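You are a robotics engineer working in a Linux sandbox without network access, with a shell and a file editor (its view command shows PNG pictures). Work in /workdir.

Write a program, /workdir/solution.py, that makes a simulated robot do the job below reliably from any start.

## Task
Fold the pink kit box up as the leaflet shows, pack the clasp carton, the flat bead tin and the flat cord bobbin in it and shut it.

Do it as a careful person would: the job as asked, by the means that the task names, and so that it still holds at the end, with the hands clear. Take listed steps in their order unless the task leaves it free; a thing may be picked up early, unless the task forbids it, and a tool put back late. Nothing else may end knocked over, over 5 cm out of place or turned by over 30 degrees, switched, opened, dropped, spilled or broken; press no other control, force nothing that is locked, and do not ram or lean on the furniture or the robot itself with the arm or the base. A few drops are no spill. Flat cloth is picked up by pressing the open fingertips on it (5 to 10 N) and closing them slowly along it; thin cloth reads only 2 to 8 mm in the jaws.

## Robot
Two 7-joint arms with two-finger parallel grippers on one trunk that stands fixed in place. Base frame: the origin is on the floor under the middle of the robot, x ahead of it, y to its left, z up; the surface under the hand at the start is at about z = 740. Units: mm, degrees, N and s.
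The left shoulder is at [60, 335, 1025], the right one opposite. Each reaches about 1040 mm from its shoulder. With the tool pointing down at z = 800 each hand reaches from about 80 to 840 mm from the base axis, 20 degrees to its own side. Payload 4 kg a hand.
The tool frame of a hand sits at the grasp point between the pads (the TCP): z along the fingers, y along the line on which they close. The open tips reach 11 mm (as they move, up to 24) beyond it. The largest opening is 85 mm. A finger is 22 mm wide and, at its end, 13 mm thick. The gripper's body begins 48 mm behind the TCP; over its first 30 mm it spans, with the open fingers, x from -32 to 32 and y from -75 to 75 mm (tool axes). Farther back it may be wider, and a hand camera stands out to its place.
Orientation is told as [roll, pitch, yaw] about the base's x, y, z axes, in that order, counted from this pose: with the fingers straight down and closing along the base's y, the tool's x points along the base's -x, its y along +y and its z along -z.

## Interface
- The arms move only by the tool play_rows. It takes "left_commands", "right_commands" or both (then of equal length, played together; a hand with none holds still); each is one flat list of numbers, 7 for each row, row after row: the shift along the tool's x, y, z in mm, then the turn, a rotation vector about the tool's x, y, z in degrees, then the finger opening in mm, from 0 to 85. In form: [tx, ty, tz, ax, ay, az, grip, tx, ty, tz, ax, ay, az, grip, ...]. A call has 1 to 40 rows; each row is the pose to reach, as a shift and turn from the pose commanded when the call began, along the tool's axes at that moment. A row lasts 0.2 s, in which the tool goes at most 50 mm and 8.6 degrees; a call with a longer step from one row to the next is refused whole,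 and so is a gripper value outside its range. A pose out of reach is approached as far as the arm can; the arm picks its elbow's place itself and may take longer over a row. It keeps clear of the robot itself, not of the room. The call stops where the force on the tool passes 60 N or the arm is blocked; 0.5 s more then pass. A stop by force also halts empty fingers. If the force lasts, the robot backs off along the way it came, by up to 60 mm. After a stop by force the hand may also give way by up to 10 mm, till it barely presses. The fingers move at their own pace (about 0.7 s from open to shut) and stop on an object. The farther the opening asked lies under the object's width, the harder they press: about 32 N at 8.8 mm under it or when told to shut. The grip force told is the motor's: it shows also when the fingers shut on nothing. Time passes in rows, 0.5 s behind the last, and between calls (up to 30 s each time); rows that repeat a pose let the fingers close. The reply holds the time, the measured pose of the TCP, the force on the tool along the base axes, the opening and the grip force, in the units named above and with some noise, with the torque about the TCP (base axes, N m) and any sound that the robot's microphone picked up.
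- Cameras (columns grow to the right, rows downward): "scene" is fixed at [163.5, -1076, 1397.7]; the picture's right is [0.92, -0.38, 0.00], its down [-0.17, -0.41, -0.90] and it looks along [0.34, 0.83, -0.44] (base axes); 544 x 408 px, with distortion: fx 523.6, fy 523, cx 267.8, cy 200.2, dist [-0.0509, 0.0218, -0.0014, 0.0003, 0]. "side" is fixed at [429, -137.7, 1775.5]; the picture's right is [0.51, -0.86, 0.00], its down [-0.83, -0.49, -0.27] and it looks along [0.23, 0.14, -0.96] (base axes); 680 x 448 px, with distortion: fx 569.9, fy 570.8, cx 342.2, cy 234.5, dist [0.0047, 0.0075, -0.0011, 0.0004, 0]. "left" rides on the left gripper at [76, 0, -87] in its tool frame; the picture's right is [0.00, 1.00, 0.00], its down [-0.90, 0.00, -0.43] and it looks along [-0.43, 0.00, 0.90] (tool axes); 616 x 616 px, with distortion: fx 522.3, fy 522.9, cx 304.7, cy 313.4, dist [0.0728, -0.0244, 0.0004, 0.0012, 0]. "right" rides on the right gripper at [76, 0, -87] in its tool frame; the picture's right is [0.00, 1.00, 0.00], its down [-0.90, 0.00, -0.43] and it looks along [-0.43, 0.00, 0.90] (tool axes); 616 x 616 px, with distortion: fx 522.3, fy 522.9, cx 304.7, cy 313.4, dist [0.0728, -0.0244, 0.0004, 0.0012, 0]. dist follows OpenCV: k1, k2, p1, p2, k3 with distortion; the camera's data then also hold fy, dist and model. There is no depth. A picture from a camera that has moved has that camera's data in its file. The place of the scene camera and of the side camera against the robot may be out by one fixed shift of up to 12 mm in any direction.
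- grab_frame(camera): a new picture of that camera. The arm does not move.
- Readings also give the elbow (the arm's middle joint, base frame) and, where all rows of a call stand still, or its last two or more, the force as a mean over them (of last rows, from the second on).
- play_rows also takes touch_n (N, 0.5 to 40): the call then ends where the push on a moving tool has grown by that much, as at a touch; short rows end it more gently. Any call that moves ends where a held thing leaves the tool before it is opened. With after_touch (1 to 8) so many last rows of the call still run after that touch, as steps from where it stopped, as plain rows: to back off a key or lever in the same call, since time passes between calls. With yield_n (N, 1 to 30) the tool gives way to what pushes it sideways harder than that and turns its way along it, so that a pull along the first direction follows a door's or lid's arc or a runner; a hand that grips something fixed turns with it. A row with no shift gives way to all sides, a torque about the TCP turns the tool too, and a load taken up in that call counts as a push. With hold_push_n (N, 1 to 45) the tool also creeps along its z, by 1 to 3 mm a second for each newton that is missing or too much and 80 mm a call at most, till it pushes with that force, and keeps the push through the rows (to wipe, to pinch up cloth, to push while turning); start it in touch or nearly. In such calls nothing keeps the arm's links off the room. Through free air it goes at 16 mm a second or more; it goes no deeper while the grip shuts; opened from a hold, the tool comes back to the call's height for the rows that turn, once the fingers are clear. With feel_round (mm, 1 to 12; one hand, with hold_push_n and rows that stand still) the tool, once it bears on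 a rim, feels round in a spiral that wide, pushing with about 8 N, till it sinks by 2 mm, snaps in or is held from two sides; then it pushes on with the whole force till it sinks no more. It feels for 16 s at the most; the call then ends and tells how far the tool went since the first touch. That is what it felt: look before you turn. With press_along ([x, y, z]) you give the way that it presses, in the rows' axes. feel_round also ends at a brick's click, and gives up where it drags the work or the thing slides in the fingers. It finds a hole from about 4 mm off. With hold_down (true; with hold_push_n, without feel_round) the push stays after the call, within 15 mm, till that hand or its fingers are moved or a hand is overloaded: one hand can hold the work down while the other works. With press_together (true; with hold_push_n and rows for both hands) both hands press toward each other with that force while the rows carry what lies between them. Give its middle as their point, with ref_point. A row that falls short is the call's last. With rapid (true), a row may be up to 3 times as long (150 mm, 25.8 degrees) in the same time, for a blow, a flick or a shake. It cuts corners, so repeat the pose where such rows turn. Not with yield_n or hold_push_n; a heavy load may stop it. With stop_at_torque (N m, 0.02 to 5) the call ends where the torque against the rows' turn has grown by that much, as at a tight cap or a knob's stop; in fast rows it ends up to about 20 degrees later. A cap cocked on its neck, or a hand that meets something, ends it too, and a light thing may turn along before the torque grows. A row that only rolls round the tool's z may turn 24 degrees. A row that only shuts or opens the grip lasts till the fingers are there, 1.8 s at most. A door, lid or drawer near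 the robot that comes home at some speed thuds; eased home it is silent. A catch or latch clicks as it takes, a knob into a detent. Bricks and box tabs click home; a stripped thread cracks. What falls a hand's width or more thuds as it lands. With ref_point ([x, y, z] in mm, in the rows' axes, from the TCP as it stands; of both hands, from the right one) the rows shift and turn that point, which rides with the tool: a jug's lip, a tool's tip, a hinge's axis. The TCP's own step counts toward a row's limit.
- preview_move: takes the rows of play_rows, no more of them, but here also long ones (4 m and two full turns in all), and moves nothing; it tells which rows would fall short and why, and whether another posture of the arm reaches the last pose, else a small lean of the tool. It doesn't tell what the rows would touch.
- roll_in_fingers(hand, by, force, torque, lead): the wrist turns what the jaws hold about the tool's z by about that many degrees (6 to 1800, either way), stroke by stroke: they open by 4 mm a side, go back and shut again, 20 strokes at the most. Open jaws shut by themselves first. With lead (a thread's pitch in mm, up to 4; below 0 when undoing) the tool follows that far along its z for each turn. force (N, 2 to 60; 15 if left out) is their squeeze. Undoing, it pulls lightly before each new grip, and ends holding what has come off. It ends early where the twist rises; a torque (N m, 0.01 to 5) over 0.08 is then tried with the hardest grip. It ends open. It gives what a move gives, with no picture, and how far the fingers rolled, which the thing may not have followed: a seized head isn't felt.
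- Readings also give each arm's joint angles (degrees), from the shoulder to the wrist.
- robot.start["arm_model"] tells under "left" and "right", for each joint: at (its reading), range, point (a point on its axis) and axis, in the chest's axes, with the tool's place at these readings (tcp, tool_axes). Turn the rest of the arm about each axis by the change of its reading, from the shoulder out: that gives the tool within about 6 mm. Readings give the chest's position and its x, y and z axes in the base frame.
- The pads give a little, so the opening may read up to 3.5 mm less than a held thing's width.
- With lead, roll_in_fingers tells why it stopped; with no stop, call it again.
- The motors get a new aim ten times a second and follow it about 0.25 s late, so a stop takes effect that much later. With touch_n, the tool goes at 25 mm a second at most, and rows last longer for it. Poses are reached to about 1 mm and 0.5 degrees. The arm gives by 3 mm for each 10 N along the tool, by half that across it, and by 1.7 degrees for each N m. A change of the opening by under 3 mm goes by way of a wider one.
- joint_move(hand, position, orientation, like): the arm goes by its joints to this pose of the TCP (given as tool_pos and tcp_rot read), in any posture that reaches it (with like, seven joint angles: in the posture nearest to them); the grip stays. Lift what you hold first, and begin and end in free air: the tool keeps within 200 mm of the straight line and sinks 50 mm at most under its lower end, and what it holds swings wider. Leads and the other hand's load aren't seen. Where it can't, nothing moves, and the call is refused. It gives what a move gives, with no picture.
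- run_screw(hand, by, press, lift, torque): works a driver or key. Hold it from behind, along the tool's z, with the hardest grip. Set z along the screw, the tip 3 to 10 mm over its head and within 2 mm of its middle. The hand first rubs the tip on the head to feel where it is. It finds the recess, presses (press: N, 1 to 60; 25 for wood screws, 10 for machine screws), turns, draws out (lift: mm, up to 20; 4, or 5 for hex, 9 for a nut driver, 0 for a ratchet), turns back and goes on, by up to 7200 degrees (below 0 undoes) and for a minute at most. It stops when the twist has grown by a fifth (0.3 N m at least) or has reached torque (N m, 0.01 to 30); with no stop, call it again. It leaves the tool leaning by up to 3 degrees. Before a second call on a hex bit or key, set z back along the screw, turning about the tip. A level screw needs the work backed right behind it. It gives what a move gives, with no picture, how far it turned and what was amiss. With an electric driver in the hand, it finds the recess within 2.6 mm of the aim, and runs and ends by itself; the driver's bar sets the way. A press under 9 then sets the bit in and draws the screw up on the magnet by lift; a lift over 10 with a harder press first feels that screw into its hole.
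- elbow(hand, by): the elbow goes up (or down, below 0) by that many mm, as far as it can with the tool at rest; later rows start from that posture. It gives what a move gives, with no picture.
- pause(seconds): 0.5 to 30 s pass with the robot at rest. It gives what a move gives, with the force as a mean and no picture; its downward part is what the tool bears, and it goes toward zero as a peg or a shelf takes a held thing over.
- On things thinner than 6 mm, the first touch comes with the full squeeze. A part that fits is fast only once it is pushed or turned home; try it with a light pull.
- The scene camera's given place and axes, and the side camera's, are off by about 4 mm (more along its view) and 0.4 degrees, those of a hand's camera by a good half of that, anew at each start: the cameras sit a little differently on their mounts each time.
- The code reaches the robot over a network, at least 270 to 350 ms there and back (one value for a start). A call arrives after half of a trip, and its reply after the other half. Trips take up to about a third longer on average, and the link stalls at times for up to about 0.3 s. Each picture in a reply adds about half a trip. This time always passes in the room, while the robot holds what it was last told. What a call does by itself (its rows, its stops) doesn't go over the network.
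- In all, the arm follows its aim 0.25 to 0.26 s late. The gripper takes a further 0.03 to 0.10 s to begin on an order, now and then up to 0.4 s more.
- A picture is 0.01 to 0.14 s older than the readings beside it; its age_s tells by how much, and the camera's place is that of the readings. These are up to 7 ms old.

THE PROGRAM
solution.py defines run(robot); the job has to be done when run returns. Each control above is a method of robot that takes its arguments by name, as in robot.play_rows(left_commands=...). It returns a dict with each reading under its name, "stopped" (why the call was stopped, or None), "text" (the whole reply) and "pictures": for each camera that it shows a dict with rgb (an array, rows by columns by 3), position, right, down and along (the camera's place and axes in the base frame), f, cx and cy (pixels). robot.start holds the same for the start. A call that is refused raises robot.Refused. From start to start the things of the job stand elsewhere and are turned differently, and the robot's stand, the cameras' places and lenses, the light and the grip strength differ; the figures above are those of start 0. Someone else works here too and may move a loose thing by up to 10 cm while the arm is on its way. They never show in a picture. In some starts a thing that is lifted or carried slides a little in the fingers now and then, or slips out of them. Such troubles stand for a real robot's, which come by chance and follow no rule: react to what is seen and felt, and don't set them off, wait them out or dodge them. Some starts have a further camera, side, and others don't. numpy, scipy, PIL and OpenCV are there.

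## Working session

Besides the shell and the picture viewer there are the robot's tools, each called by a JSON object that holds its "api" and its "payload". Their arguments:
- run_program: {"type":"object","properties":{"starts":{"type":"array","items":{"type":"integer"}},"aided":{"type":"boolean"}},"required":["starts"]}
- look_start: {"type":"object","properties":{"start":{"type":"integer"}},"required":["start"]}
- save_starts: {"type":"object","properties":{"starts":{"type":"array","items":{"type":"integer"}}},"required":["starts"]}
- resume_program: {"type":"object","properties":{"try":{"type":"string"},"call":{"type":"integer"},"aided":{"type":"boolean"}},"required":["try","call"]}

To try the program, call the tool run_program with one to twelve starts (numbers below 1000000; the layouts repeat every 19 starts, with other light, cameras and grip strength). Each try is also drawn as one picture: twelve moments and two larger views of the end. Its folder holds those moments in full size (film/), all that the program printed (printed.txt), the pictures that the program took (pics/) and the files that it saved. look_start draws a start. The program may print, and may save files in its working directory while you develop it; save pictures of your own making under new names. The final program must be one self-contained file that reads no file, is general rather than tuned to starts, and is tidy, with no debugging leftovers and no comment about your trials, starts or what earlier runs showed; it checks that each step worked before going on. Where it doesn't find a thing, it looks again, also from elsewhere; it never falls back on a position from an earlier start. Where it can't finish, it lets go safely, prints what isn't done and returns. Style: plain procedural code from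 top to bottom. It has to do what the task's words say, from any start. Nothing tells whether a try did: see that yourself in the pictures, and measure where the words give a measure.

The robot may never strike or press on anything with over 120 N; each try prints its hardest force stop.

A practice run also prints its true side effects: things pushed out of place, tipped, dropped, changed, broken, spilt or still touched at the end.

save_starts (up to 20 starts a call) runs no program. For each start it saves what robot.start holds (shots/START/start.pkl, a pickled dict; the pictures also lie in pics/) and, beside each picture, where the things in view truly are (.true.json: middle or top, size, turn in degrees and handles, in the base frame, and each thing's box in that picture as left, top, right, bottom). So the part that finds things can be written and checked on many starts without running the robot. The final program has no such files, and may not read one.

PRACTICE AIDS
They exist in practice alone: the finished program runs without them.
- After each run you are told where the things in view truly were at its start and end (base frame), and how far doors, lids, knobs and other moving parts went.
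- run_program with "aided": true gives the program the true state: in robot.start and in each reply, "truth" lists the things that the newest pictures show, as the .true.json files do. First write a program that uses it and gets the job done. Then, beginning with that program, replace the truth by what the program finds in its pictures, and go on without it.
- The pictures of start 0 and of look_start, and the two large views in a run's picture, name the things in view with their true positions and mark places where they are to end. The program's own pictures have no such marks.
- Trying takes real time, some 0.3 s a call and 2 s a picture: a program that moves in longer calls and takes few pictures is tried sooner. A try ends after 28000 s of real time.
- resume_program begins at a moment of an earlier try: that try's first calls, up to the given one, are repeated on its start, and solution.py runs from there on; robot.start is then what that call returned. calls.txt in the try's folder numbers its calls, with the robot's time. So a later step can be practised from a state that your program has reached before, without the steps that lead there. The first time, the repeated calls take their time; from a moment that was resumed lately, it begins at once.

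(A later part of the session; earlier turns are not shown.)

```bash
cd /workdir && cat src/4_fold.py
```

```text
# ---------------------------------------------------------------- folding

def lift_edge(hand, edge, newton, top, stride):
    for extra in (0, 3, -2):
        low = -1.0
        move({hand: [edge(0, -5, height=low, rows=2), 2]})
        low += np.clip(force(hand)[2] / 2.2 - where(hand)[2] - 0.8, -3, 3)
        st('  tip', hand)
        push, felt = -1.0, 0
        while felt < 3.5:
            push += 3
            if push > 12:
                raise Blocked('the edge of the card was not felt')
            move({hand: [edge(0, push, height=low, rows=2), 2]})
            felt = np.hypot(*force(hand)[:2])
            st('  feel %.1f' % push, hand)
        push += (newton + extra - felt) / 2.2
        move({hand: [edge(0, push, height=low, rows=2), 1]})
        st('  push %.1f' % push, hand)
        move({hand: [edge(a, push, height=low if a < 7 else -1) for a in range(stride, top + 1, stride)]})
        st('lift1', hand)
        if np.linalg.norm(force(hand)) > 2.5:
            return push
        move({hand: [edge(top, -12), edge(12, -9), edge(0, -7, height=5)]})
    raise Blocked('the edge of the card slid off the finger')


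def front_edge(angle, push, drop=0, height=-1.0, rows=1):
    lean = np.interp(angle, [45, 100], [0, 35])
    r = 68.3 - push
    return P(42, -65 - r * cos(angle) - 1.5 * sin(angle), max(r * sin(angle) - drop, 0) + height, lean, 0, 270, rows=rows)


def on_front(angle, r=56):
    return P(50, -65 - r * cos(angle) - 1.5 * sin(angle), 6.1 + r * sin(angle) - 1.5 * cos(angle), 35, 0, 270)


def raise_front(hand):
    other = OTHER[hand]
    move({hand: [ready(270), P(150, -130, 150), front_edge(0, -9, height=70), front_edge(0, -8, height=5)],
          other: [ready(90, 85), P(120, 60, 150, 0, 0, 90, 85)]})
    hold(other, P(12, 40, 3, 0, 4, 90, 85), 32, (0, -5))
    st('F held')
    if S['box']['front'] < 12:
        push = lift_edge(hand, front_edge, 15, 42, 3)
        follow_holder()
        move({hand: [front_edge(30, push - 3), front_edge(20, -8)]})
    move({hand: [front_edge(0, -8, height=1), 1, front_edge(11, 6, 12, 1, 3)] + [front_edge(a, 6, 12, 1) for a in range(14, 46, 3)]})
    st('F 45')
    move({hand: [front_edge(a, 3, 12, 1) for a in range(50, 91, 5)] + [on_front(a) for a in range(95, 157, 6)] + [20]})
    st('F pressed')
    move({hand: [on_front(a) for a in range(145, 60, -15)] + [P(150, -130, 120, 20)]})
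    let_go(other, 150)


def wing_edge(angle, push, height=-1.0, rows=1):
    slant = np.degrees(np.arctan(0.376 * cos(angle)))
    r = 160 - push * 1.07
    return P(102 + 11 * sin(slant), 54 + 11 * cos(slant) + r * cos(angle), r * sin(angle) + height, 0, 0, 270 - slant, rows=rows)


def under_lid(angle, u=66):
    w = 1.5 + 195 * sin(angle) - 21 * cos(min(angle, 90)) + 8 * sin(max(angle - 90, 0))
    return P(u, 54 + 195 * cos(angle) + 9 * sin(angle), max(11, w), 60, -6 * max(cos(angle), 0), 180)


def on_back(angle, r=58, u=0, lean=0):
    return P(u, 61.5 + r * cos(angle) + 1.5 * sin(angle), 1.5 + r * sin(angle) - 1.5 * cos(angle) + 11 * sin(lean), lean, 0, 180)


FLAP = P(172, 0, 3, 15, 0, 0, 80)


def lift_back(hand):
    other = OTHER[hand]
    move({hand: [ready(260), P(230, 200, 150, 0, 0, 260)], other: [ready(270, 85), P(20, -20, 160, 0, -10, 270, 85)]})
    hold(other, P(0, -12, 3, 0, -12, 270, 85), 28, (0, 3))
    st('held')
    if S['box']['back'] < 10:
        move({hand: [wing_edge(0, -7, 60), wing_edge(0, -7, 5)]})
        push = lift_edge(hand, wing_edge, 11, 46, 2)
        move({hand: [wing_edge(a, push) for a in (38, 30, 22)] + [wing_edge(16, -10), P(120, 256, 45, 20, -6, 200)]}, step=20)
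    else:
        move({hand: [P(180, 256, 60, 30, -6, 200), under_lid(0, 160)]})
    move({hand: [under_lid(0, 110), 1, under_lid(0, 70), 1]}, step=20)
    st('under', hand)
    move({hand: [under_lid(a) for a in range(5, 101, 5)]})
    st('100', hand)
    move({hand: [under_lid(a) for a in range(96, 25, -10)] + [under_lid(26, 180), P(230, 180, 180, 40, 0, 180)]})
    let_go(other, 150)


def crease_back(hand):
    other = OTHER[hand]
    move({hand: [ready(180), P(230, 180, 180, 40, 0, 180), under_lid(20, 180)], other: [ready(0, 80)]})
    hold(other, FLAP, 30)
    st('flap')
    slide = [on_back(128, 160, 40, 30), on_back(128, 120, 20, 10), on_back(128)]
    move({hand: [under_lid(a) for a in range(20, 131, 10)] + slide + [on_back(a) for a in range(135, 156, 4)] + [25]})
    st('pressed')
    move({hand: [on_back(140), on_back(125), on_back(120, 120, 20, 10), on_back(115, 160, 40, 30)]
          + [under_lid(a) for a in range(110, 60, -10)] + [under_lid(70, 130), P(220, 60, 200, 30, 0, 200)]})
    let_go(other)


def at_ear(end, a, b, w, lean, grip, rows=1):
    return P(90 + a, end * (57 - b + grip / 2), w, lean, 0, 180, grip, rows)


def fold_ear(hand, end):
    move({hand: [P(250, end * 80, 170, 45, 0, 180, 45), at_ear(end, 120, -34, 70, 50, 45), at_ear(end, 70, -34, 25, 58, 45), at_ear(end, 40, -34, 16, 58, 45)]})
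    move({hand: [at_ear(end, 42, -4, 16, 58, 45, 4), at_ear(end, 38, 16, 16, 58, 45, 3), at_ear(end, 20, 28, 16, 58, 45, 3)]})
    st('ear 1', hand)
    move({hand: [at_ear(end, 45, 2, 24, 62, 45, 2), at_ear(end, 48, 2, 39, 74, 45), at_ear(end, 24, 24, 39, 74, 45, 3), at_ear(end, 5, 27, 39, 74, 45, 2), at_ear(end, -6, 27, 39, 74, 45, 2), at_ear(end, -8, 27, 39, 74, 30), 1, at_ear(end, -24, 24, 39, 74, 26, 3)]})
    st('ear 3', hand)
    move({hand: [at_ear(end, -28, 11, 39, 74, 13, 4), 12]})
    st('ear 4', hand)
    move({hand: [at_ear(end, -22, 26, 39, 74, 29, 3), at_ear(end, 10, 27, 39, 74, 29, 3), at_ear(end, 100, 20, 60, 60, 45), 1]})
    st('ear done', hand)


def fold_ears(hand):
    other = OTHER[hand]
    move({hand: [ready(180, 45)], other: [ready(0, 80)]})
    hold(other, FLAP, 30)
    for end, name in ((-1, ' front ear'), (1, ' back ear')):
        if S['box'][hand + name] < 70:
            fold_ear(hand, end)
    let_go(other)


def flap_end(angle, push, height=-1.0, rows=1):
    r = 69.3 - push
    return P(176.7 + r * cos(angle), 0, r * sin(angle) + height, 0, 0, 0, rows=rows)


def under_flap(angle, r=None):
    r = r or np.interp(angle, [2, 20, 45, 70], [137, 125, 114, 108])
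    return P(93 + r * cos(angle) + 1.5 * sin(angle) + 10, -5, 1.5 + r * sin(angle) - 1.5 * cos(angle) - 4.6 + 6 * (angle < 4), 25, 0, 0)


def inner_finger(u, w, lean, grip=0, rows=1):
    half = grip / 2 + 4
    return P(u + half * cos(lean), -5, w - half * sin(lean), lean, 0, 270, grip, rows)


def raise_side(hand):
    other = OTHER[hand]
    move({hand: [ready(0), P(260, -20, 130, 0, 0, 0), flap_end(0, -9, 70), flap_end(0, -7, 5)],
          other: [ready(270, 60), P(100, -30, 180, 0, 0, 270, 60), P(0, -5, 150, 0, 0, 270, 60)]})
    hold(other, P(0, -5, 3, 0, 0, 270, 60), 25, (-3, 0))
    st('S held')
    if S['box'][hand + ' outer wall'] < 8:
        push = lift_edge(hand, flap_end, 9, 48, 3)
        move({hand: [flap_end(36, push - 2.5), flap_end(24, -8)]})
    move({hand: [P(252, -5, 7, 25, 0, 0), 1] + [under_flap(a) for a in range(2, 30, 2)]})
    st('S 30', hand)
    move({hand: [under_flap(a) for a in range(30, 99, 4)] + [12]})
    st('S 94', hand)
    move({hand: [under_flap(a) for a in range(86, 20, -10)] + [P(260, -10, 70, 20, 0, 0), P(260, -20, 170, 0, 0, 0)]})
    let_go(other, 150)
    move({other: [P(120, -40, 200, 0, 0, 270, 60)]})


def over_wall(angle, r, rows=1):
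    top = np.clip(angle - 35, 0, 90)
    lean = np.interp(angle, [0, 90, 140], [20, 12, 0])
    out = 1.5 + 4 * abs(cos(angle + lean))
    u = 93 - 6.5 * sin(top) - r * sin(angle) + out * cos(angle)
    w = 71 + 6.5 * cos(top) + r * cos(angle) + out * sin(angle)
    grip = (np.interp(angle, [0, 90, 140], [160, 125, 95.5]) - u - 4) / cos(lean)
    return inner_finger(u, w, lean, min(grip, 60), rows)


def astride_wall(grip, w, rows=2):
    return P(min(95.5 - grip / 2, 89.7), -5, w, 0, 0, 270, grip, rows)


def lock_side(hand):
    """Pinches the inner wall against the outer one and strokes it down till its tabs click into their slots."""
    S['clicks'] = 0
    for harder in range(4):
        move({hand: [astride_wall(20, 27), astride_wall(15, 26), astride_wall(3.5 - harder, 26), 4]})
        st('pinch %.0f' % reading(hand, 'gripper_force'), hand)
        if reading(hand, 'grip_width') < 11.5:
            move({hand: [astride_wall(7, 26, 1), 3, astride_wall(7, 19), astride_wall(7, 12), 4]})
        st('lock %.0f' % reading(hand, 'gripper_force'), hand)
        if S['clicks']:
            S['clicked'].add(hand)
            break
    move({hand: [astride_wall(12, 22), astride_wall(24, 30)]})


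def roll_sides(hands):
    """Rolls the inner walls over the ears and locks them; two hands keep the box in place between them."""
    if len(hands) == 1:
        hold_rim(OTHER[hands[0]])
    move(dict.fromkeys(hands, [ready(270, 60), inner_finger(215, 160, 20, 60), inner_finger(215, 95, 20, 60)]))
    st('R start')
    move(dict.fromkeys(hands, [inner_finger(180, 100, 20, 60), inner_finger(140, 116, 20, 60), inner_finger(101, 120, 20, 60), over_wall(0, 18)]), step=10)
    st('R up')
    move(dict.fromkeys(hands, [over_wall(a, 17) for a in range(10, 81, 10)] + [1]))
    st('R 80')
    move(dict.fromkeys(hands, [over_wall(a, 17) for a in range(90, 131, 10)] + [3]))
    st('R 130')
    move(dict.fromkeys(hands, [over_wall(128, 26, 2), over_wall(132, 36, 2), over_wall(140, 46, 2), over_wall(150, 47, 2), over_wall(160, 47, 2), 1]))
    st('R 160')
    for hand in hands:
        lock_side(hand)
    if S['clicked'].issuperset(hands):
        move(dict.fromkeys(hands, [astride_wall(24, 84), 3, astride_wall(0, 84), 3, P(89, -5, 73), P(88.5, -5, 62, rows=5), 3]))
        st('press top')
        move(dict.fromkeys(hands, [P(89, -5, 90, rows=3), P(200, -40, 150, grip=35)]))
    else:
        move(dict.fromkeys(hands, [over_wall(a, 47) for a in range(150, 20, -15)] + [inner_finger(90, 150, 20, 60), ready(270, 60)]))
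    if len(hands) == 1:
        let_go(OTHER[hands[0]], 60)


RIM = P(98, 0, 70, 25, 0, 0, 72)


def hold_rim(hand):
    move({hand: [ready(0, 72), P(200, -10, 160, 20, 0, 0, 72)]})
    hold(hand, RIM, 24)
    st('rim', hand)


FLOOR = P(0, -24, 4.9, 0, -10, 270, 72)


def hold_floor(hand):
    move({hand: [ready(270, 72), P(180, -70, 170, 0, -10, 270, 72), shifted(FLOOR, v=-26, w=150), shifted(FLOOR, v=-14, w=85)]})
    hold(hand, FLOOR, 25, above=40, feel=True)
    st('floor', hand)


def leave_floor(hand):
    let_go(hand, 30)
    move({hand: [shifted(FLOOR, v=-14, w=85), shifted(FLOOR, v=-26, w=150), P(220, -60, 170, 0, -10, 270, 72)]})


def at_wing(a, b, grip, rows=1):
    return P(82 + a, 65 - b + grip / 2, 122, 75, 0, 180, grip, rows)


def fold_wing(hand):
    move({hand: [ready(200, 45)], OTHER[hand]: [ready(270, 72)]})
    hold_floor(OTHER[hand])
    move({hand: [P(240, 0, 170, 40, 0, 200, 45), at_wing(110, -32, 45), at_wing(48, -32, 45)]})
    move({hand: [at_wing(48, 0, 45), at_wing(40, 24, 45), at_wing(22, 38, 45)]}, step=8)
    st('wing 1')
    move({hand: [at_wing(3, 38, 45), at_wing(-6, 37, 45), at_wing(-8, 37, 40), at_wing(-26, 30, 32)]}, step=8)
    st('wing 2')
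    move({hand: [at_wing(-26, 20, 22, 2), at_wing(-26, 9.5, 10.5, 3), 8]})
    st('wing 3', hand)
    move({hand: [at_wing(-26, 30, 32, 3), at_wing(-10, 37, 40, 2), at_wing(25, 37, 40, 3), at_wing(110, 20, 45), P(240, 0, 190, 30, 0, 180, 45)]})
    leave_floor(OTHER[hand])


def at_tuck(angle, grip, u=62, rows=1):
    return P(u, 69 - 36 * sin(angle), 174.5 + 36 * cos(angle), 90, 0, angle, grip, rows)


def crease_tuck(hand):
    hold_floor(OTHER[hand])
    move({hand: [P(240, 20, 230, 20, 0, 0, 60), P(220, 60, 220, 60, 0, 0, 60), at_tuck(0, 60, 170), at_tuck(0, 60), 1, at_tuck(0, 0, rows=4), 2]})
    st('tuck grip')
    move({hand: [at_tuck(a, 0) for a in range(5, 96, 5)] + [3]})
    st('tuck roll')
    move({hand: [at_tuck(a, 0) for a in range(90, 49, -8)] + [at_tuck(50, 25), 2, at_tuck(50, 25, 170), P(240, 30, 230, 20, 0, 20, 45)]})
    leave_floor(OTHER[hand])


def front_finger(v, w, lean=0, rows=1):
    return P(0, v + 29 * cos(lean), w - 29 * sin(lean), 0, lean, 0, 58, rows)


def on_tuck(lid, tuck, reach=42):
    """The front finger on the tuck flap, so far from its crease; the lid's angle counts from upright."""
    hinge = np.interp(lid, [-6, 15], [61, 54])
    v = hinge - 105 * sin(lid) - reach * sin(lid + tuck) + 1.5 * cos(lid + tuck)
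    w = 70.3 + 105 * cos(lid) + reach * cos(lid + tuck) + 1.5 * sin(lid + tuck)
    return front_finger(v, w, np.interp(lid, [38, 57, 65], [0, -14, -20]))


def tuck_in(hand):
    """One finger bends the tuck flap and leads it in behind the front wall; the other pushes the lid after it."""
    lid, tuck = S['box']['back'] + S['box']['lid'] - 90, S['box']['tuck']
    bent = min(lid + 3, 46)
    first = on_tuck(lid, tuck, 50)
    move({hand: [P(220, 20, 260, 0, 0, 0, 58), shifted(first, w=260 - first[2]), shifted(first, w=16), 1]})
    move({hand: [on_tuck(*x) for x in np.linspace([lid, tuck, 50], [bent, 105, 42], 9)] + [1]})
    st('tuck down')
    move({hand: [on_tuck(a, 106) for a in np.arange(bent, 48, 4)]})
    st('lid 46')
    for bend in (108, 114, 120):
        move({hand: [on_tuck(a, bend) for a in (49, 52, 54, 56, 58, 60, 62, 63)] + [2]})
        st('lid 63')
        if force(hand)[2] < 7:
            break
        move({hand: [on_tuck(a, bend) for a in (58, 53, 48)]})
    else:
        raise Blocked('the tuck flap met the rim of the front wall')
    move({hand: [front_finger(v, w, lean) for v, w, lean in ((-54, 74, -19), (-56, 73, -15), (-57, 73, -10))] + [1]})
    st('guide')
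    move({hand: [front_finger(-58, 73, -5), front_finger(-60, 72), front_finger(-66, 70), front_finger(-70, 65, rows=3), 5]})
    st('lid shut')
    move({hand: [front_finger(-70, w) for w in (75, 85, 105)] + [3]}, step=5)
    st('lid free', hand)


def shut_lid(hand):
    hold_rim(OTHER[hand])
    if S['box']['lid'] < 68:
        tuck_in(hand)
    else:
        move({hand: [ready(0), P(0, -36, 160, cam=0), P(0, -36, 100, cam=0), P(0, -36, 61, cam=0, rows=8), 5]})
        st('press', hand)
        move({hand: [P(0, -36, 80, cam=0, rows=4), P(0, -36, 130, cam=0)]})
    let_go(OTHER[hand], 60)
```

```bash
cd /workdir && cat src/5_items.py && cat src/dbg.py
```

```text
# ---------------------------------------------------------------- picking and placing

def at_item(u, v, height, cam, lean, width, grip, rows=1):
    """The pose that holds a thing of this width with its bottom at that height."""
    back = tip_length(width) - tip_length(grip)
    w = height + 2.6 + 11 * abs(sin(lean)) + back * cos(lean)
    return P(u + back * sin(lean) * cos(cam), v + back * sin(lean) * sin(cam), w, lean * cos(cam), lean * sin(cam), cam, grip, rows)


def item_at(name):
    return in_frame(*S['item', name])


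def hand_for(name):
    return 'right' if item_at(name)[0] > 0 else 'left'


def find_items(names, shots=None):
    """Finds things anywhere on the table, with a second round of pictures if need be."""
    shots = shots or survey()
    for name in names:
        found = spot(name, shots)
        if found is None:
            shots = shots + view(FROM_FRONT) + view(P(300, -60, 270, 0, 0, 270, 85)) + view(P(330, 60, 270, 0, 0, 180, 85))
            found = spot(name, shots)
        compare_item(name, found)  #D
        if found is None:
            raise Unfinished(f'the {name} was not found')
        S['item', name] = found


def grasp_plan(name, hand, lengthwise):
    """Place, side of the camera, lean and the width between the fingers for gripping a thing."""
    u, v, yaw = item_at(name) * [SIDE[hand], 1, 1]
    cam, lean, width, way = 270, 12, WIDTH[name], 1
    if name == CARTON:
        cam, lean = (SIDE[hand] * (yaw + 90) - 90) % 180 + 90, 0
        if not lengthwise and 135 < cam < 225:
            cam, width = cam % 180 + 90, CARTON_BREADTH
        way = 1 if cam > 180 else -1
    while abs(lean) < 30 and not all(in_reach(hand, at_item(u, v, h, cam, lean, width, 80)) for h in (0, 80)):
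        lean += 3 * way
    return u, v, cam, lean, width


def holding(hand, width):
    return abs(reading(hand, 'grip_width') - width + 1) < 5 and reading(hand, 'gripper_force') > 8


def pick(name, hand, lengthwise):
    """Looks at a thing from close above, grips it and returns how it is held."""
    u, v, cam, lean, width = grasp_plan(name, hand, lengthwise)
    move({hand: [ready(cam, 80)]})
    for _ in range(6):
        move({hand: [at_item(u, v, 80, cam, lean, width, 80), 2]})
        found = spot(name, [photograph(hand)], S['item', name])
        compare_item(name, found)  #D
        if found is None:
            raise Blocked(f'the {name} is no longer where it was')
        S['item', name], before = found, (u, v, cam)
        u, v, cam, lean, width = grasp_plan(name, hand, lengthwise)
        if np.hypot(u - before[0], v - before[1]) > 25 or abs(cam - before[2]) > 30:
            continue
        wide = [at_item(u, v, height, cam, lean, width, width + 24) for height in (80, 24, 0)]
        move({hand: [wide[0], wide[1], 1]})
        if move({hand: [wide[2]]}, step=8, touch_n=8):
            move({hand: [at_item(u, v, 0, cam, lean, width, width - 10), 3]})
            st('grip %.0f' % reading(hand, 'gripper_force'), hand)
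            if holding(hand, width):
                S['load'] = hand
                return u, v, cam, lean, width
            move({hand: [shifted(wide[2], w=2), 3]})
        move({hand: [shifted(wide[1], w=16)]})
    raise Blocked(f'the {name} could not be gripped')


def carry(hand, width, path):
    move({hand: path + [1]}, step=30)
    st('carried', hand)
    if not holding(hand, width):
        raise Blocked('the thing slipped out of the fingers')


def set_down(hand, u, v, floor, cam, lean, width, gap):
    """Lowers the thing till it rests, opens the fingers by gap and draws them up past it."""
    move({hand: [at_item(u, v, floor - 3, cam, lean, width, width - 10, 3)]}, touch_n=4)
    st('set', hand)
    S['load'] = None
    height = max(floor, where(hand)[2] - at_item(u, v, 0, cam, lean, width, width)[2]) + 0.5
    free = at_item(u, v, height, cam, lean, width, width + gap)
    move({hand: [free, 3, shifted(free, w=11), shifted(free, w=22)]})
    return height


def park(name, hand, place):
    """Carries a thing, low over the table, to a place beside the work."""
    u, v, cam, lean, width = pick(name, hand, False)
    end = 180 if width == CARTON_BREADTH else cam
    carry(hand, width, [at_item(*point, lean, width, width - 10) for point in ((u, v, 26, cam), (*place, 26, end), (*place, 8, end))])
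    set_down(hand, *place, 0, end, lean, width, 24)
    move({hand: [at_item(*place, 80, end, lean, width, 80), 1]})


def pack(name, hand):
    """Puts a thing in the box: the round ones side by side at the back, the carton crosswise in front of them."""
    u, v, cam, lean, width = pick(name, hand, True)
    taken = [item_at(other)[0] * SIDE[hand] for other in S['packed'] if other != CARTON]
    slant, place, entry = 0, (0, -24), -27
    if name != CARTON:
        slant, place, entry = 12, (-17 if taken and taken[0] > 0 else 17, 24), 10
    lifted = [at_item(u, v, height, cam, lean, width, width - 10) for height in (30, 50)]
    across = [at_item(*point, 270, slant, width, width - 10)
              for point in ((260, -10, 60), (200, -10, 92), (place[0], entry, 92), (place[0], entry, 7), (*place, 7))]
    carry(hand, width, lifted + across[:3])
    if move({hand: [across[3]]}, touch_n=5):
        move({hand: [across[4]]}, touch_n=3)
    st('in box', hand)
    u, v = np.array(place) + S['pose', hand][:2] - across[4][:2]
    height = set_down(hand, u, v, 3, 270, slant, width, 10)
    if name != CARTON and not taken and height < 8:
        # The hand is too wide to set it down in the corner, so the shut fingers shove it there.
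        move({hand: [P(10, v - 3, 36, 0, -12, 270, width + 10), P(-22, v, 34, 0, -12), 2, P(-22, v, 9, 0, -12), 1]})
        move({hand: [P(19, v, 9, 0, -12)]}, touch_n=8)
        st('shoved', hand)
        move({hand: [P(12, v, 12, 0, -12), P(10, v, 40, 0, -12)]})
    q = S['pose', hand]
    move({hand: [P(q[0], entry - slant / 3, 100, 0, -slant, 270, q[6]), P(0, -45, 190, 0, 0, 270, 85), 2]})


def in_box(name):
    u, v, _ = item_at(name)
    return abs(u) < 75 and abs(v) < 45


def pack_item(name):
    for _ in range(TRIES + 2):
        hand = hand_for(name)
        attempt(pack, name, hand)
        if S['pose', hand][0] > 50 or S['pose', hand][2] < 180:
            view(FROM_FRONT, [hand])
            move({hand: [P(0, -45, 190, 0, 0, 270, 85), 2]})
        found = spot(name, [photograph(hand)], S['origin'], 110, 19)
        compare_item(name, found)  #D
        move({hand: [P(200, -45, 220, 0, 0, 270, 85)]})
        look()
        if found is not None:
            S['item', name] = found
        if not in_box(name):
            find_items([name])
        if in_box(name):
            S['packed'].append(name)
            return
    raise Unfinished(f'the {name} could not be packed')


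# ---------------------------------------------------------------- making room and laying the blank square

def distance_to(u, v, areas):
    """Distance of a point from the nearest of some areas, each given by half its width and its ends along v."""
    return min(np.hypot(max(abs(u) - half, 0), max(near - v, v - far, 0)) for half, near, far in areas)


def room_at(point):
    """How far a point lies from where the hands will work and from where the blank will slide."""
    room = distance_to(*point, ((300, -60, 60), (265, -175, 175), (185, 0, 310)))
    blank = in_frame(S['box']['x'], S['box']['y'], S['box']['yaw'])
    for t in np.linspace(0, 2, 41):
        u, v = turn([0, 0, -blank[2] * min(2 - t, 1)])[:2, :2] @ (point - blank[:2] * max(1 - t, 0))
        room = min(room, distance_to(u, v, ((238, -55, 55), (142, -123, 205), (84, 0, 290))))
    return room


def well_placed(name):
    hand = hand_for(name)
    u, v, cam, lean, width = grasp_plan(name, hand, True)
    return room_at(item_at(name)[:2]) > 47 and lean == (0 if name == CARTON else 12)


def parking_place(name, hand):
    others = [item_at(other)[:2] for other in WIDTH if other != name]
    for u, v in sorted(np.mgrid[250:451:10, 20:261:10].reshape(2, -1).T, key=lambda p: np.hypot(p[0] - 330, p[1] - 130)):
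        point = np.array([SIDE[hand] * u, v])
        if all(np.linalg.norm(point - other) > 100 for other in others) and room_at(point) > 58:
            if in_reach(hand, at_item(u, v + 15, 80, 270, 0, 50, 80)):
                return u, v
    raise Unfinished(f'there is no room for the {name} beside the box')


def make_room():
    """Moves the things that lie in the way of the folding, or far off, to places beside it."""
    for name in WIDTH:
        for _ in range(TRIES):
            if well_placed(name):
                break
            hand = hand_for(name)
            attempt(park, name, hand, parking_place(name, hand))
            found = spot(name, [photograph(hand)], measured(hand)[0])
            compare_item(name, found)  #D
            if found is None:
                find_items([name])
            else:
                S['item', name] = found


def drag(blank):
    """Presses on the far side wall, slides the blank to the middle of the frame and swings it towards square."""
    wall = blank[2] + (180 if blank[2] < 0 else 0)
    hand = 'right' if blank[0] + 128 * cos(wall) > 0 else 'left'
    first = 90 + SIDE[hand] * (wall - 90)
    swing = -SIDE[hand] * np.clip(blank[2], -52, 52)
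    # The card creeps under the fingertips, so they turn further than it has to.
    spin = 1.55 * swing
    cam = first + (180 if max(first, first + spin) < 100 else 0)
    centre = blank[:2] * [SIDE[hand], 1]
    start = P(*(centre + [128 * cos(first), 128 * sin(first)]), 3, 0, 0, cam, 78)
    move({hand: [shifted(start, w=100)], OTHER[hand]: [P(350, -20, 250, 0, 0, 270, 85)]})
    hold(hand, start, 16, above=30)
    pressed = np.append(S['pose', hand] - start[:7], 0)
    beyond = -centre * min(0.3, 0.04 + 5 / max(np.hypot(*centre), 1))
    arc = [P(*(beyond + [128 * cos(first + t * swing), 128 * sin(first + t * swing)]), 3, 0, 0, cam + t * spin, 78) + pressed
           for t in np.linspace(0, 1, int(abs(spin) / 3) + 2)]
    move({hand: arc + [1]}, step=12)
    st('dragged', hand)
    let_go(hand, 100)


def find_blank(shots, box, reach):
    box = fit_box(shots, seek_box(shots, box, reach, 180), [], (14, 7, 4))
    score = agreement(shots, box, 6)
    S['score'] = score  #D
    compare(box, ['blank'])  #D
    return box if len(score) > 60 and score.mean() > 0.3 else None


def square_blank():
    """Slides the blank to the frame and turns it so that its lid points away from the robot."""
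    for _ in range(10):
        shots = view(FROM_FRONT)
        box = find_blank(shots, {**S['box'], 'x': S['origin'][0], 'y': S['origin'][1]}, 192) or find_blank(shots + survey(), S['box'], 264)
        if not box:
            raise Unfinished('the flat box could not be made out')
        S['box'] = box
        blank = in_frame(box['x'], box['y'], box['yaw'])
        log('blank', blank)
        if all(np.abs(blank) < [20, 8, 3.5]):
            set_frame([box['x'], box['y']], box['yaw'])
            shots += view(FROM_ASIDE) + view(FROM_ABOVE)
            S['box'] = box = fit_box(shots, fit_box(shots, box, [], (8, 4)), [], (8, 4, 3), True)
            S['score'] = agreement(shots, box, 4)  #D
            compare(box, ['calib'])  #D
            set_frame([box['x'], box['y']], box['yaw'])
            return
        attempt(drag, blank)
    raise Unfinished('the flat box could not be laid square')


import json, builtins
np.set_printoptions(precision=1, suppress=True, linewidth=200)
_LOG = open('log.txt', 'w')
T = {'truth': {}, 'now': [], 'calls': -1, 'shots': []}
RESCUE = False
def log(*a):
    _LOG.write(' '.join(str(x) for x in a) + '\n'); _LOG.flush()
def print(*a):
    log('PRINT', *a); builtins.print(*a)
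def note(r):
    T['calls'] += 1
    if r.get('truth'):
        for x in r['truth']: T['truth'][x['name']] = x
        T['now'] = r['truth']
    for l in r.get('text', '').split('\n'):
        if any(k in l for k in ('reach', 'leant', 'sound', 'heard', 'click', 'clear', 'stopped')) and 'as much as was asked' not in l: log('    !!', 'left tool' if 'left the tool' in l else l[:200])
    return r
class Spy:
    def __init__(s, robot): s.r = robot; s.Refused = robot.Refused; s.start = robot.start; s.play_rows = robot.play_rows; s.joint_move = getattr(robot, 'joint_move', None)
    def grab_frame(s, camera): return note(s.r.grab_frame(camera=camera))
def shot_taken(hand): T['shots'].append('%03d_%s' % (T['calls'], hand))
def inv(p): return S['axes'].T @ (np.asarray(p, float) - S['origin'])
def ab(n): return ''.join(w[0] for w in n.split()) if n != 'lid' else 'lid'
def angles():
    cur = {ab(x['name'][13:]): x['now'] for x in T['now'] if 'now' in x}
    old = T.setdefault('shown', {})
    s = ' '.join(f"{k}={v:.0f}" for k, v in sorted(cur.items()) if abs(v - old.get(k, 0)) > 1.5)
    old.update({k: v for k, v in cur.items() if abs(v - old.get(k, 0)) > 1.5})
    b = [x for x in T['now'] if x['name'] == 'pink kit box']
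    return s + (f" box {inv(b[0]['centre']).round().astype(int)} {b[0]['yaw']-S['yaw']:.0f} t{b[0]['tilt']}" if b else '')
def st(tag='', *hands):
    r = S['reply']
    log(' ', tag, f"#{T['calls']} t{r['time']:.0f}", *[f"| {h[0]} {where(h)[:3]} F{force(h).round().astype(int)}" + (f" g{r[h+'_grip_width']}" if r[h+'_grip_width']>0.5 else '') for h in hands or HANDS], '|', angles())
def dump(tag, **more):
    with open('looks.jsonl', 'a') as f:
        f.write(json.dumps({'tag': tag, 'shots': T['shots'], 'truth': T['truth'], 'frame': [*S['origin'], S['yaw']], 'before': S.get('box'), 'fast': list(S['fast']), 'lens': {h: list(S['lens', h]) for h in HANDS},
                            'colour': {h: [float(x) for x in S.get(('table colour', h), [])] for h in HANDS}, **more}, default=float) + '\n')
    T['shots'] = []
TN = {'front': 'front wall', 'back': 'back wall', 'tuck': 'tuck flap', 'left wing': 'left lid wing', 'right wing': 'right lid wing'}
def true_box():
    b = T['truth']['pink kit box']
    return {'x': b['centre'][0], 'y': b['centre'][1], 'yaw': b['yaw'], **{n: T['truth'].get('pink kit box ' + TN.get(n, n), {'now': 0})['now'] for n in CREASES}}
def compare(box, touched):
    dump('look', touched=list(touched), box=box)
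    head = f"LOOK {'/'.join(ab(n) if ' ' in n else n for n in touched)} #{T['calls']} t{S['reply']['time']:.0f} n{len(S['score'])} s{np.mean(S['score']):.2f}"
    if not T['truth']:
        log(head, box and (np.array([box['x'], box['y'], box['yaw']]), *[f'{ab(n)}={box[n]:.0f}' for n in CREASES if n in touched]))
        return box
    t = true_box()
    if not box:
        log(head, 'NONE'); return t if RESCUE else box
    e = np.array([box['x'] - t['x'], box['y'] - t['y'], (box['yaw'] - t['yaw'] + 180) % 360 - 180])
    bad = [n for n in CREASES if abs(box[n] - t[n]) > 6 and 'top' not in n and 'inner' not in n and not ('ear' in n and t[n] < 0) and not (t['lid'] > 80 and n != 'lid')]
    log(head, np.array([t['x'], t['y'], t['yaw']]).round(), 'err', e, *[f'{ab(n)}={box[n]:.0f}/{t[n]:.0f}' for n in CREASES if n in touched or n in bad], 'MISMATCH' * bool(bad or np.abs(e).max() > 3))
    return t if RESCUE and (bad or np.abs(e).max() > 3) else box
def compare_item(name, found):
    dump('item', name=name, found=None if found is None else list(found))
    t = T['truth'].get(name)
    log('ITEM', name.split()[-1], f"#{T['calls']} s{S['score']:.2f}", None if found is None else in_frame(*found).round(),
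        *([] if not t else ['true', in_frame(*t['centre'][:2], t['yaw']).round(), 'z', round(t['centre'][2] - TABLE), 'tilt', t.get('tilt')]))
def final_report():
    log('END', f"#{T['calls']} t{S['reply']['time']:.0f}", *([f'{ab(n)}={v:.0f}' for n, v in true_box().items()] if T['truth'] else []))
_run = run
def run(robot): _run(Spy(robot))
def joints_log(tag=''): log('   J', tag, *[f"{h[0]} {np.array(reading(h,'joint angles')).round().astype(int)}" for h in HANDS])
```

```bash
cd /workdir && ls runs | tail -5; ls runs/047* ; cat r.sh; cat dev/kin.py; cat mk.py; cat dev/sub.py
```

```text
047_start47
047_start50
047_start52
047_start55
047_start56
runs/047_start39:
calls.txt
film.png
log.txt
looks.jsonl
printed.txt
solution.py

runs/047_start40:
calls.txt
film.png
log.txt
looks.jsonl
printed.txt
solution.py

runs/047_start41:
calls.txt
film.png
log.txt
looks.jsonl
printed.txt
solution.py

runs/047_start45:
calls.txt
film.png
log.txt
looks.jsonl
printed.txt
solution.py

runs/047_start46:
calls.txt
film.png
log.txt
printed.txt
solution.py

runs/047_start47:
calls.txt
film.png
log.txt
looks.jsonl
printed.txt
solution.py

runs/047_start50:
calls.txt
film.png
log.txt
looks.jsonl
printed.txt
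solution.py

runs/047_start52:
calls.txt
film.png
log.txt
looks.jsonl
printed.txt
solution.py

runs/047_start55:
calls.txt
film.png
log.txt
looks.jsonl
printed.txt
solution.py

runs/047_start56:
calls.txt
film.png
log.txt
looks.jsonl
printed.txt
solution.py
cd /workdir; date; n=${1:-$(ls runs|tail -1|cut -c1-3)}; for d in runs/${n}_*; do echo "== $d lifts $(grep -c lift1 $d/log.txt) locks $(grep -c '  lock' $d/log.txt) drags $(grep -c dragged $d/log.txt) looks $(grep -c ^LOOK $d/log.txt) unw $(grep -c unwound $d/log.txt)"; grep -E "^(PRINT|END|    !!)|MISMATCH|NONE" $d/log.txt | grep -vE "left tool|click, click|LOOK blank|Done:" | sed 's/, approached as far as the arm can//; s/(1 is at the shoulder)//' | cut -c1-170 | head -${2:-12}; done
import numpy as np, pickle
from scipy.spatial.transform import Rotation as Rot
from scipy.optimize import least_squares
ST=pickle.load(open('/workdir/shots/13/start.pkl','rb')); AM=ST['arm_model']; CH=np.array(ST['chest position'])
R0=np.diag([-1.,1,-1])
def rpy(r): return Rot.from_euler('xyz', r, degrees=True).as_matrix() @ R0
def rod(a,t):
    K=np.array([[0,-a[2],a[1]],[a[2],0,-a[0]],[-a[1],a[0],0]]); return np.eye(3)+np.sin(t)*K+(1-np.cos(t))*K@K
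def fk(h,q):
    m=AM[h]; R=np.eye(3); t=np.zeros(3); pts=[]; axs=[]
    for i in range(7):
        p=np.array(m['point'][i]); a=np.array(m['axis'][i]); a=a/np.linalg.norm(a)
        pts.append(R@p+t+CH); axs.append(R@a)
        Ri=rod(a,np.radians(q[i]-m['at'][i])); t=t+R@(p-Ri@p); R=R@Ri
    return R@np.array(m['tcp'])+t+CH, R@np.array(m['tool_axes']).T, np.array(pts), np.array(axs)
def ik(h,p,R,q0,iters=60,null=0.0):
    q=np.array(q0,float); lo,hi=np.array(AM[h]['range']).T
    for k in range(iters):
        pp,RR,pts,axs=fk(h,q)
        e=np.r_[p-pp,200*Rot.from_matrix(R@RR.T).as_rotvec()]
        if np.linalg.norm(e)<0.2: break
        J=np.vstack([np.cross(axs,pp-pts).T,200*axs.T])
        for _ in range(3):
            dq=np.degrees(J.T@np.linalg.solve(J@J.T+100*np.eye(6),e))
            bad=((q>=hi-1e-6)&(dq>0))|((q<=lo+1e-6)&(dq<0))
            if not bad.any(): break
            J[:,bad]=0
        dq*=min(1,15/np.abs(dq).max()); q=np.clip(q+dq,lo,hi)
    return q,np.linalg.norm(e),pts
if __name__=='__main__':
    np.set_printoptions(precision=0,suppress=True,linewidth=200)
    for x in (420,500,580,680):
      for tilt in (30,45,60,75):
        out=[]
        for az in range(0,360,45): # direction in which the hand's body leans
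            z=-np.array([np.sin(np.radians(tilt))*np.cos(np.radians(az)),np.sin(np.radians(tilt))*np.sin(np.radians(az)),np.cos(np.radians(tilt))])
            ax=np.cross([0,0,-1],z); R=rod(ax/np.linalg.norm(ax),np.radians(tilt))@rpy([0,0,150])
            q0=[-5,33,-42,82,22,73,0]
            q,e,pts=ik('left',np.array([x,0,790]),R,q0)
            out.append(f"{az}:{'X' if e>1 else ''}j6={q[5]:.0f},el={pts[3][2]:.0f}")
        print(x,tilt,*[o.ljust(21) for o in out])
"""python3 mk.py dev [extra.py] | final"""
import sys, glob, re
s=''.join(open(f).read() for f in sorted(glob.glob('/workdir/src/[0-9]_*.py')))
if sys.argv[1]=='final':
    s='\n'.join(l for l in s.split('\n') if not (l.endswith('#D') or re.match(r'\s*(st|log|note)\(',l)))
else:
    s+=open('/workdir/src/dbg.py').read()
    for f in sys.argv[2:]: s+='\n'+open(f).read()
open('/workdir/solution.py','w').write(s); compile(s,'s','exec'); print(len(s.split('\n')),'lines')
def sub(f,*pairs):
    p='/workdir/src/'+f; s=open(p).read()
    for a,b in zip(pairs[::2],pairs[1::2]):
        assert s.count(a)==1,(f,a,s.count(a)); s=s.replace(a,b)
    open(p,'w').write(s)
def swap(f,start,end,new):
    p='/workdir/src/'+f; s=open(p).read(); a=s.index(start); b=s.index(end,a) if end else len(s)
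    open(p,'w').write(s[:a]+new+s[b:])
```

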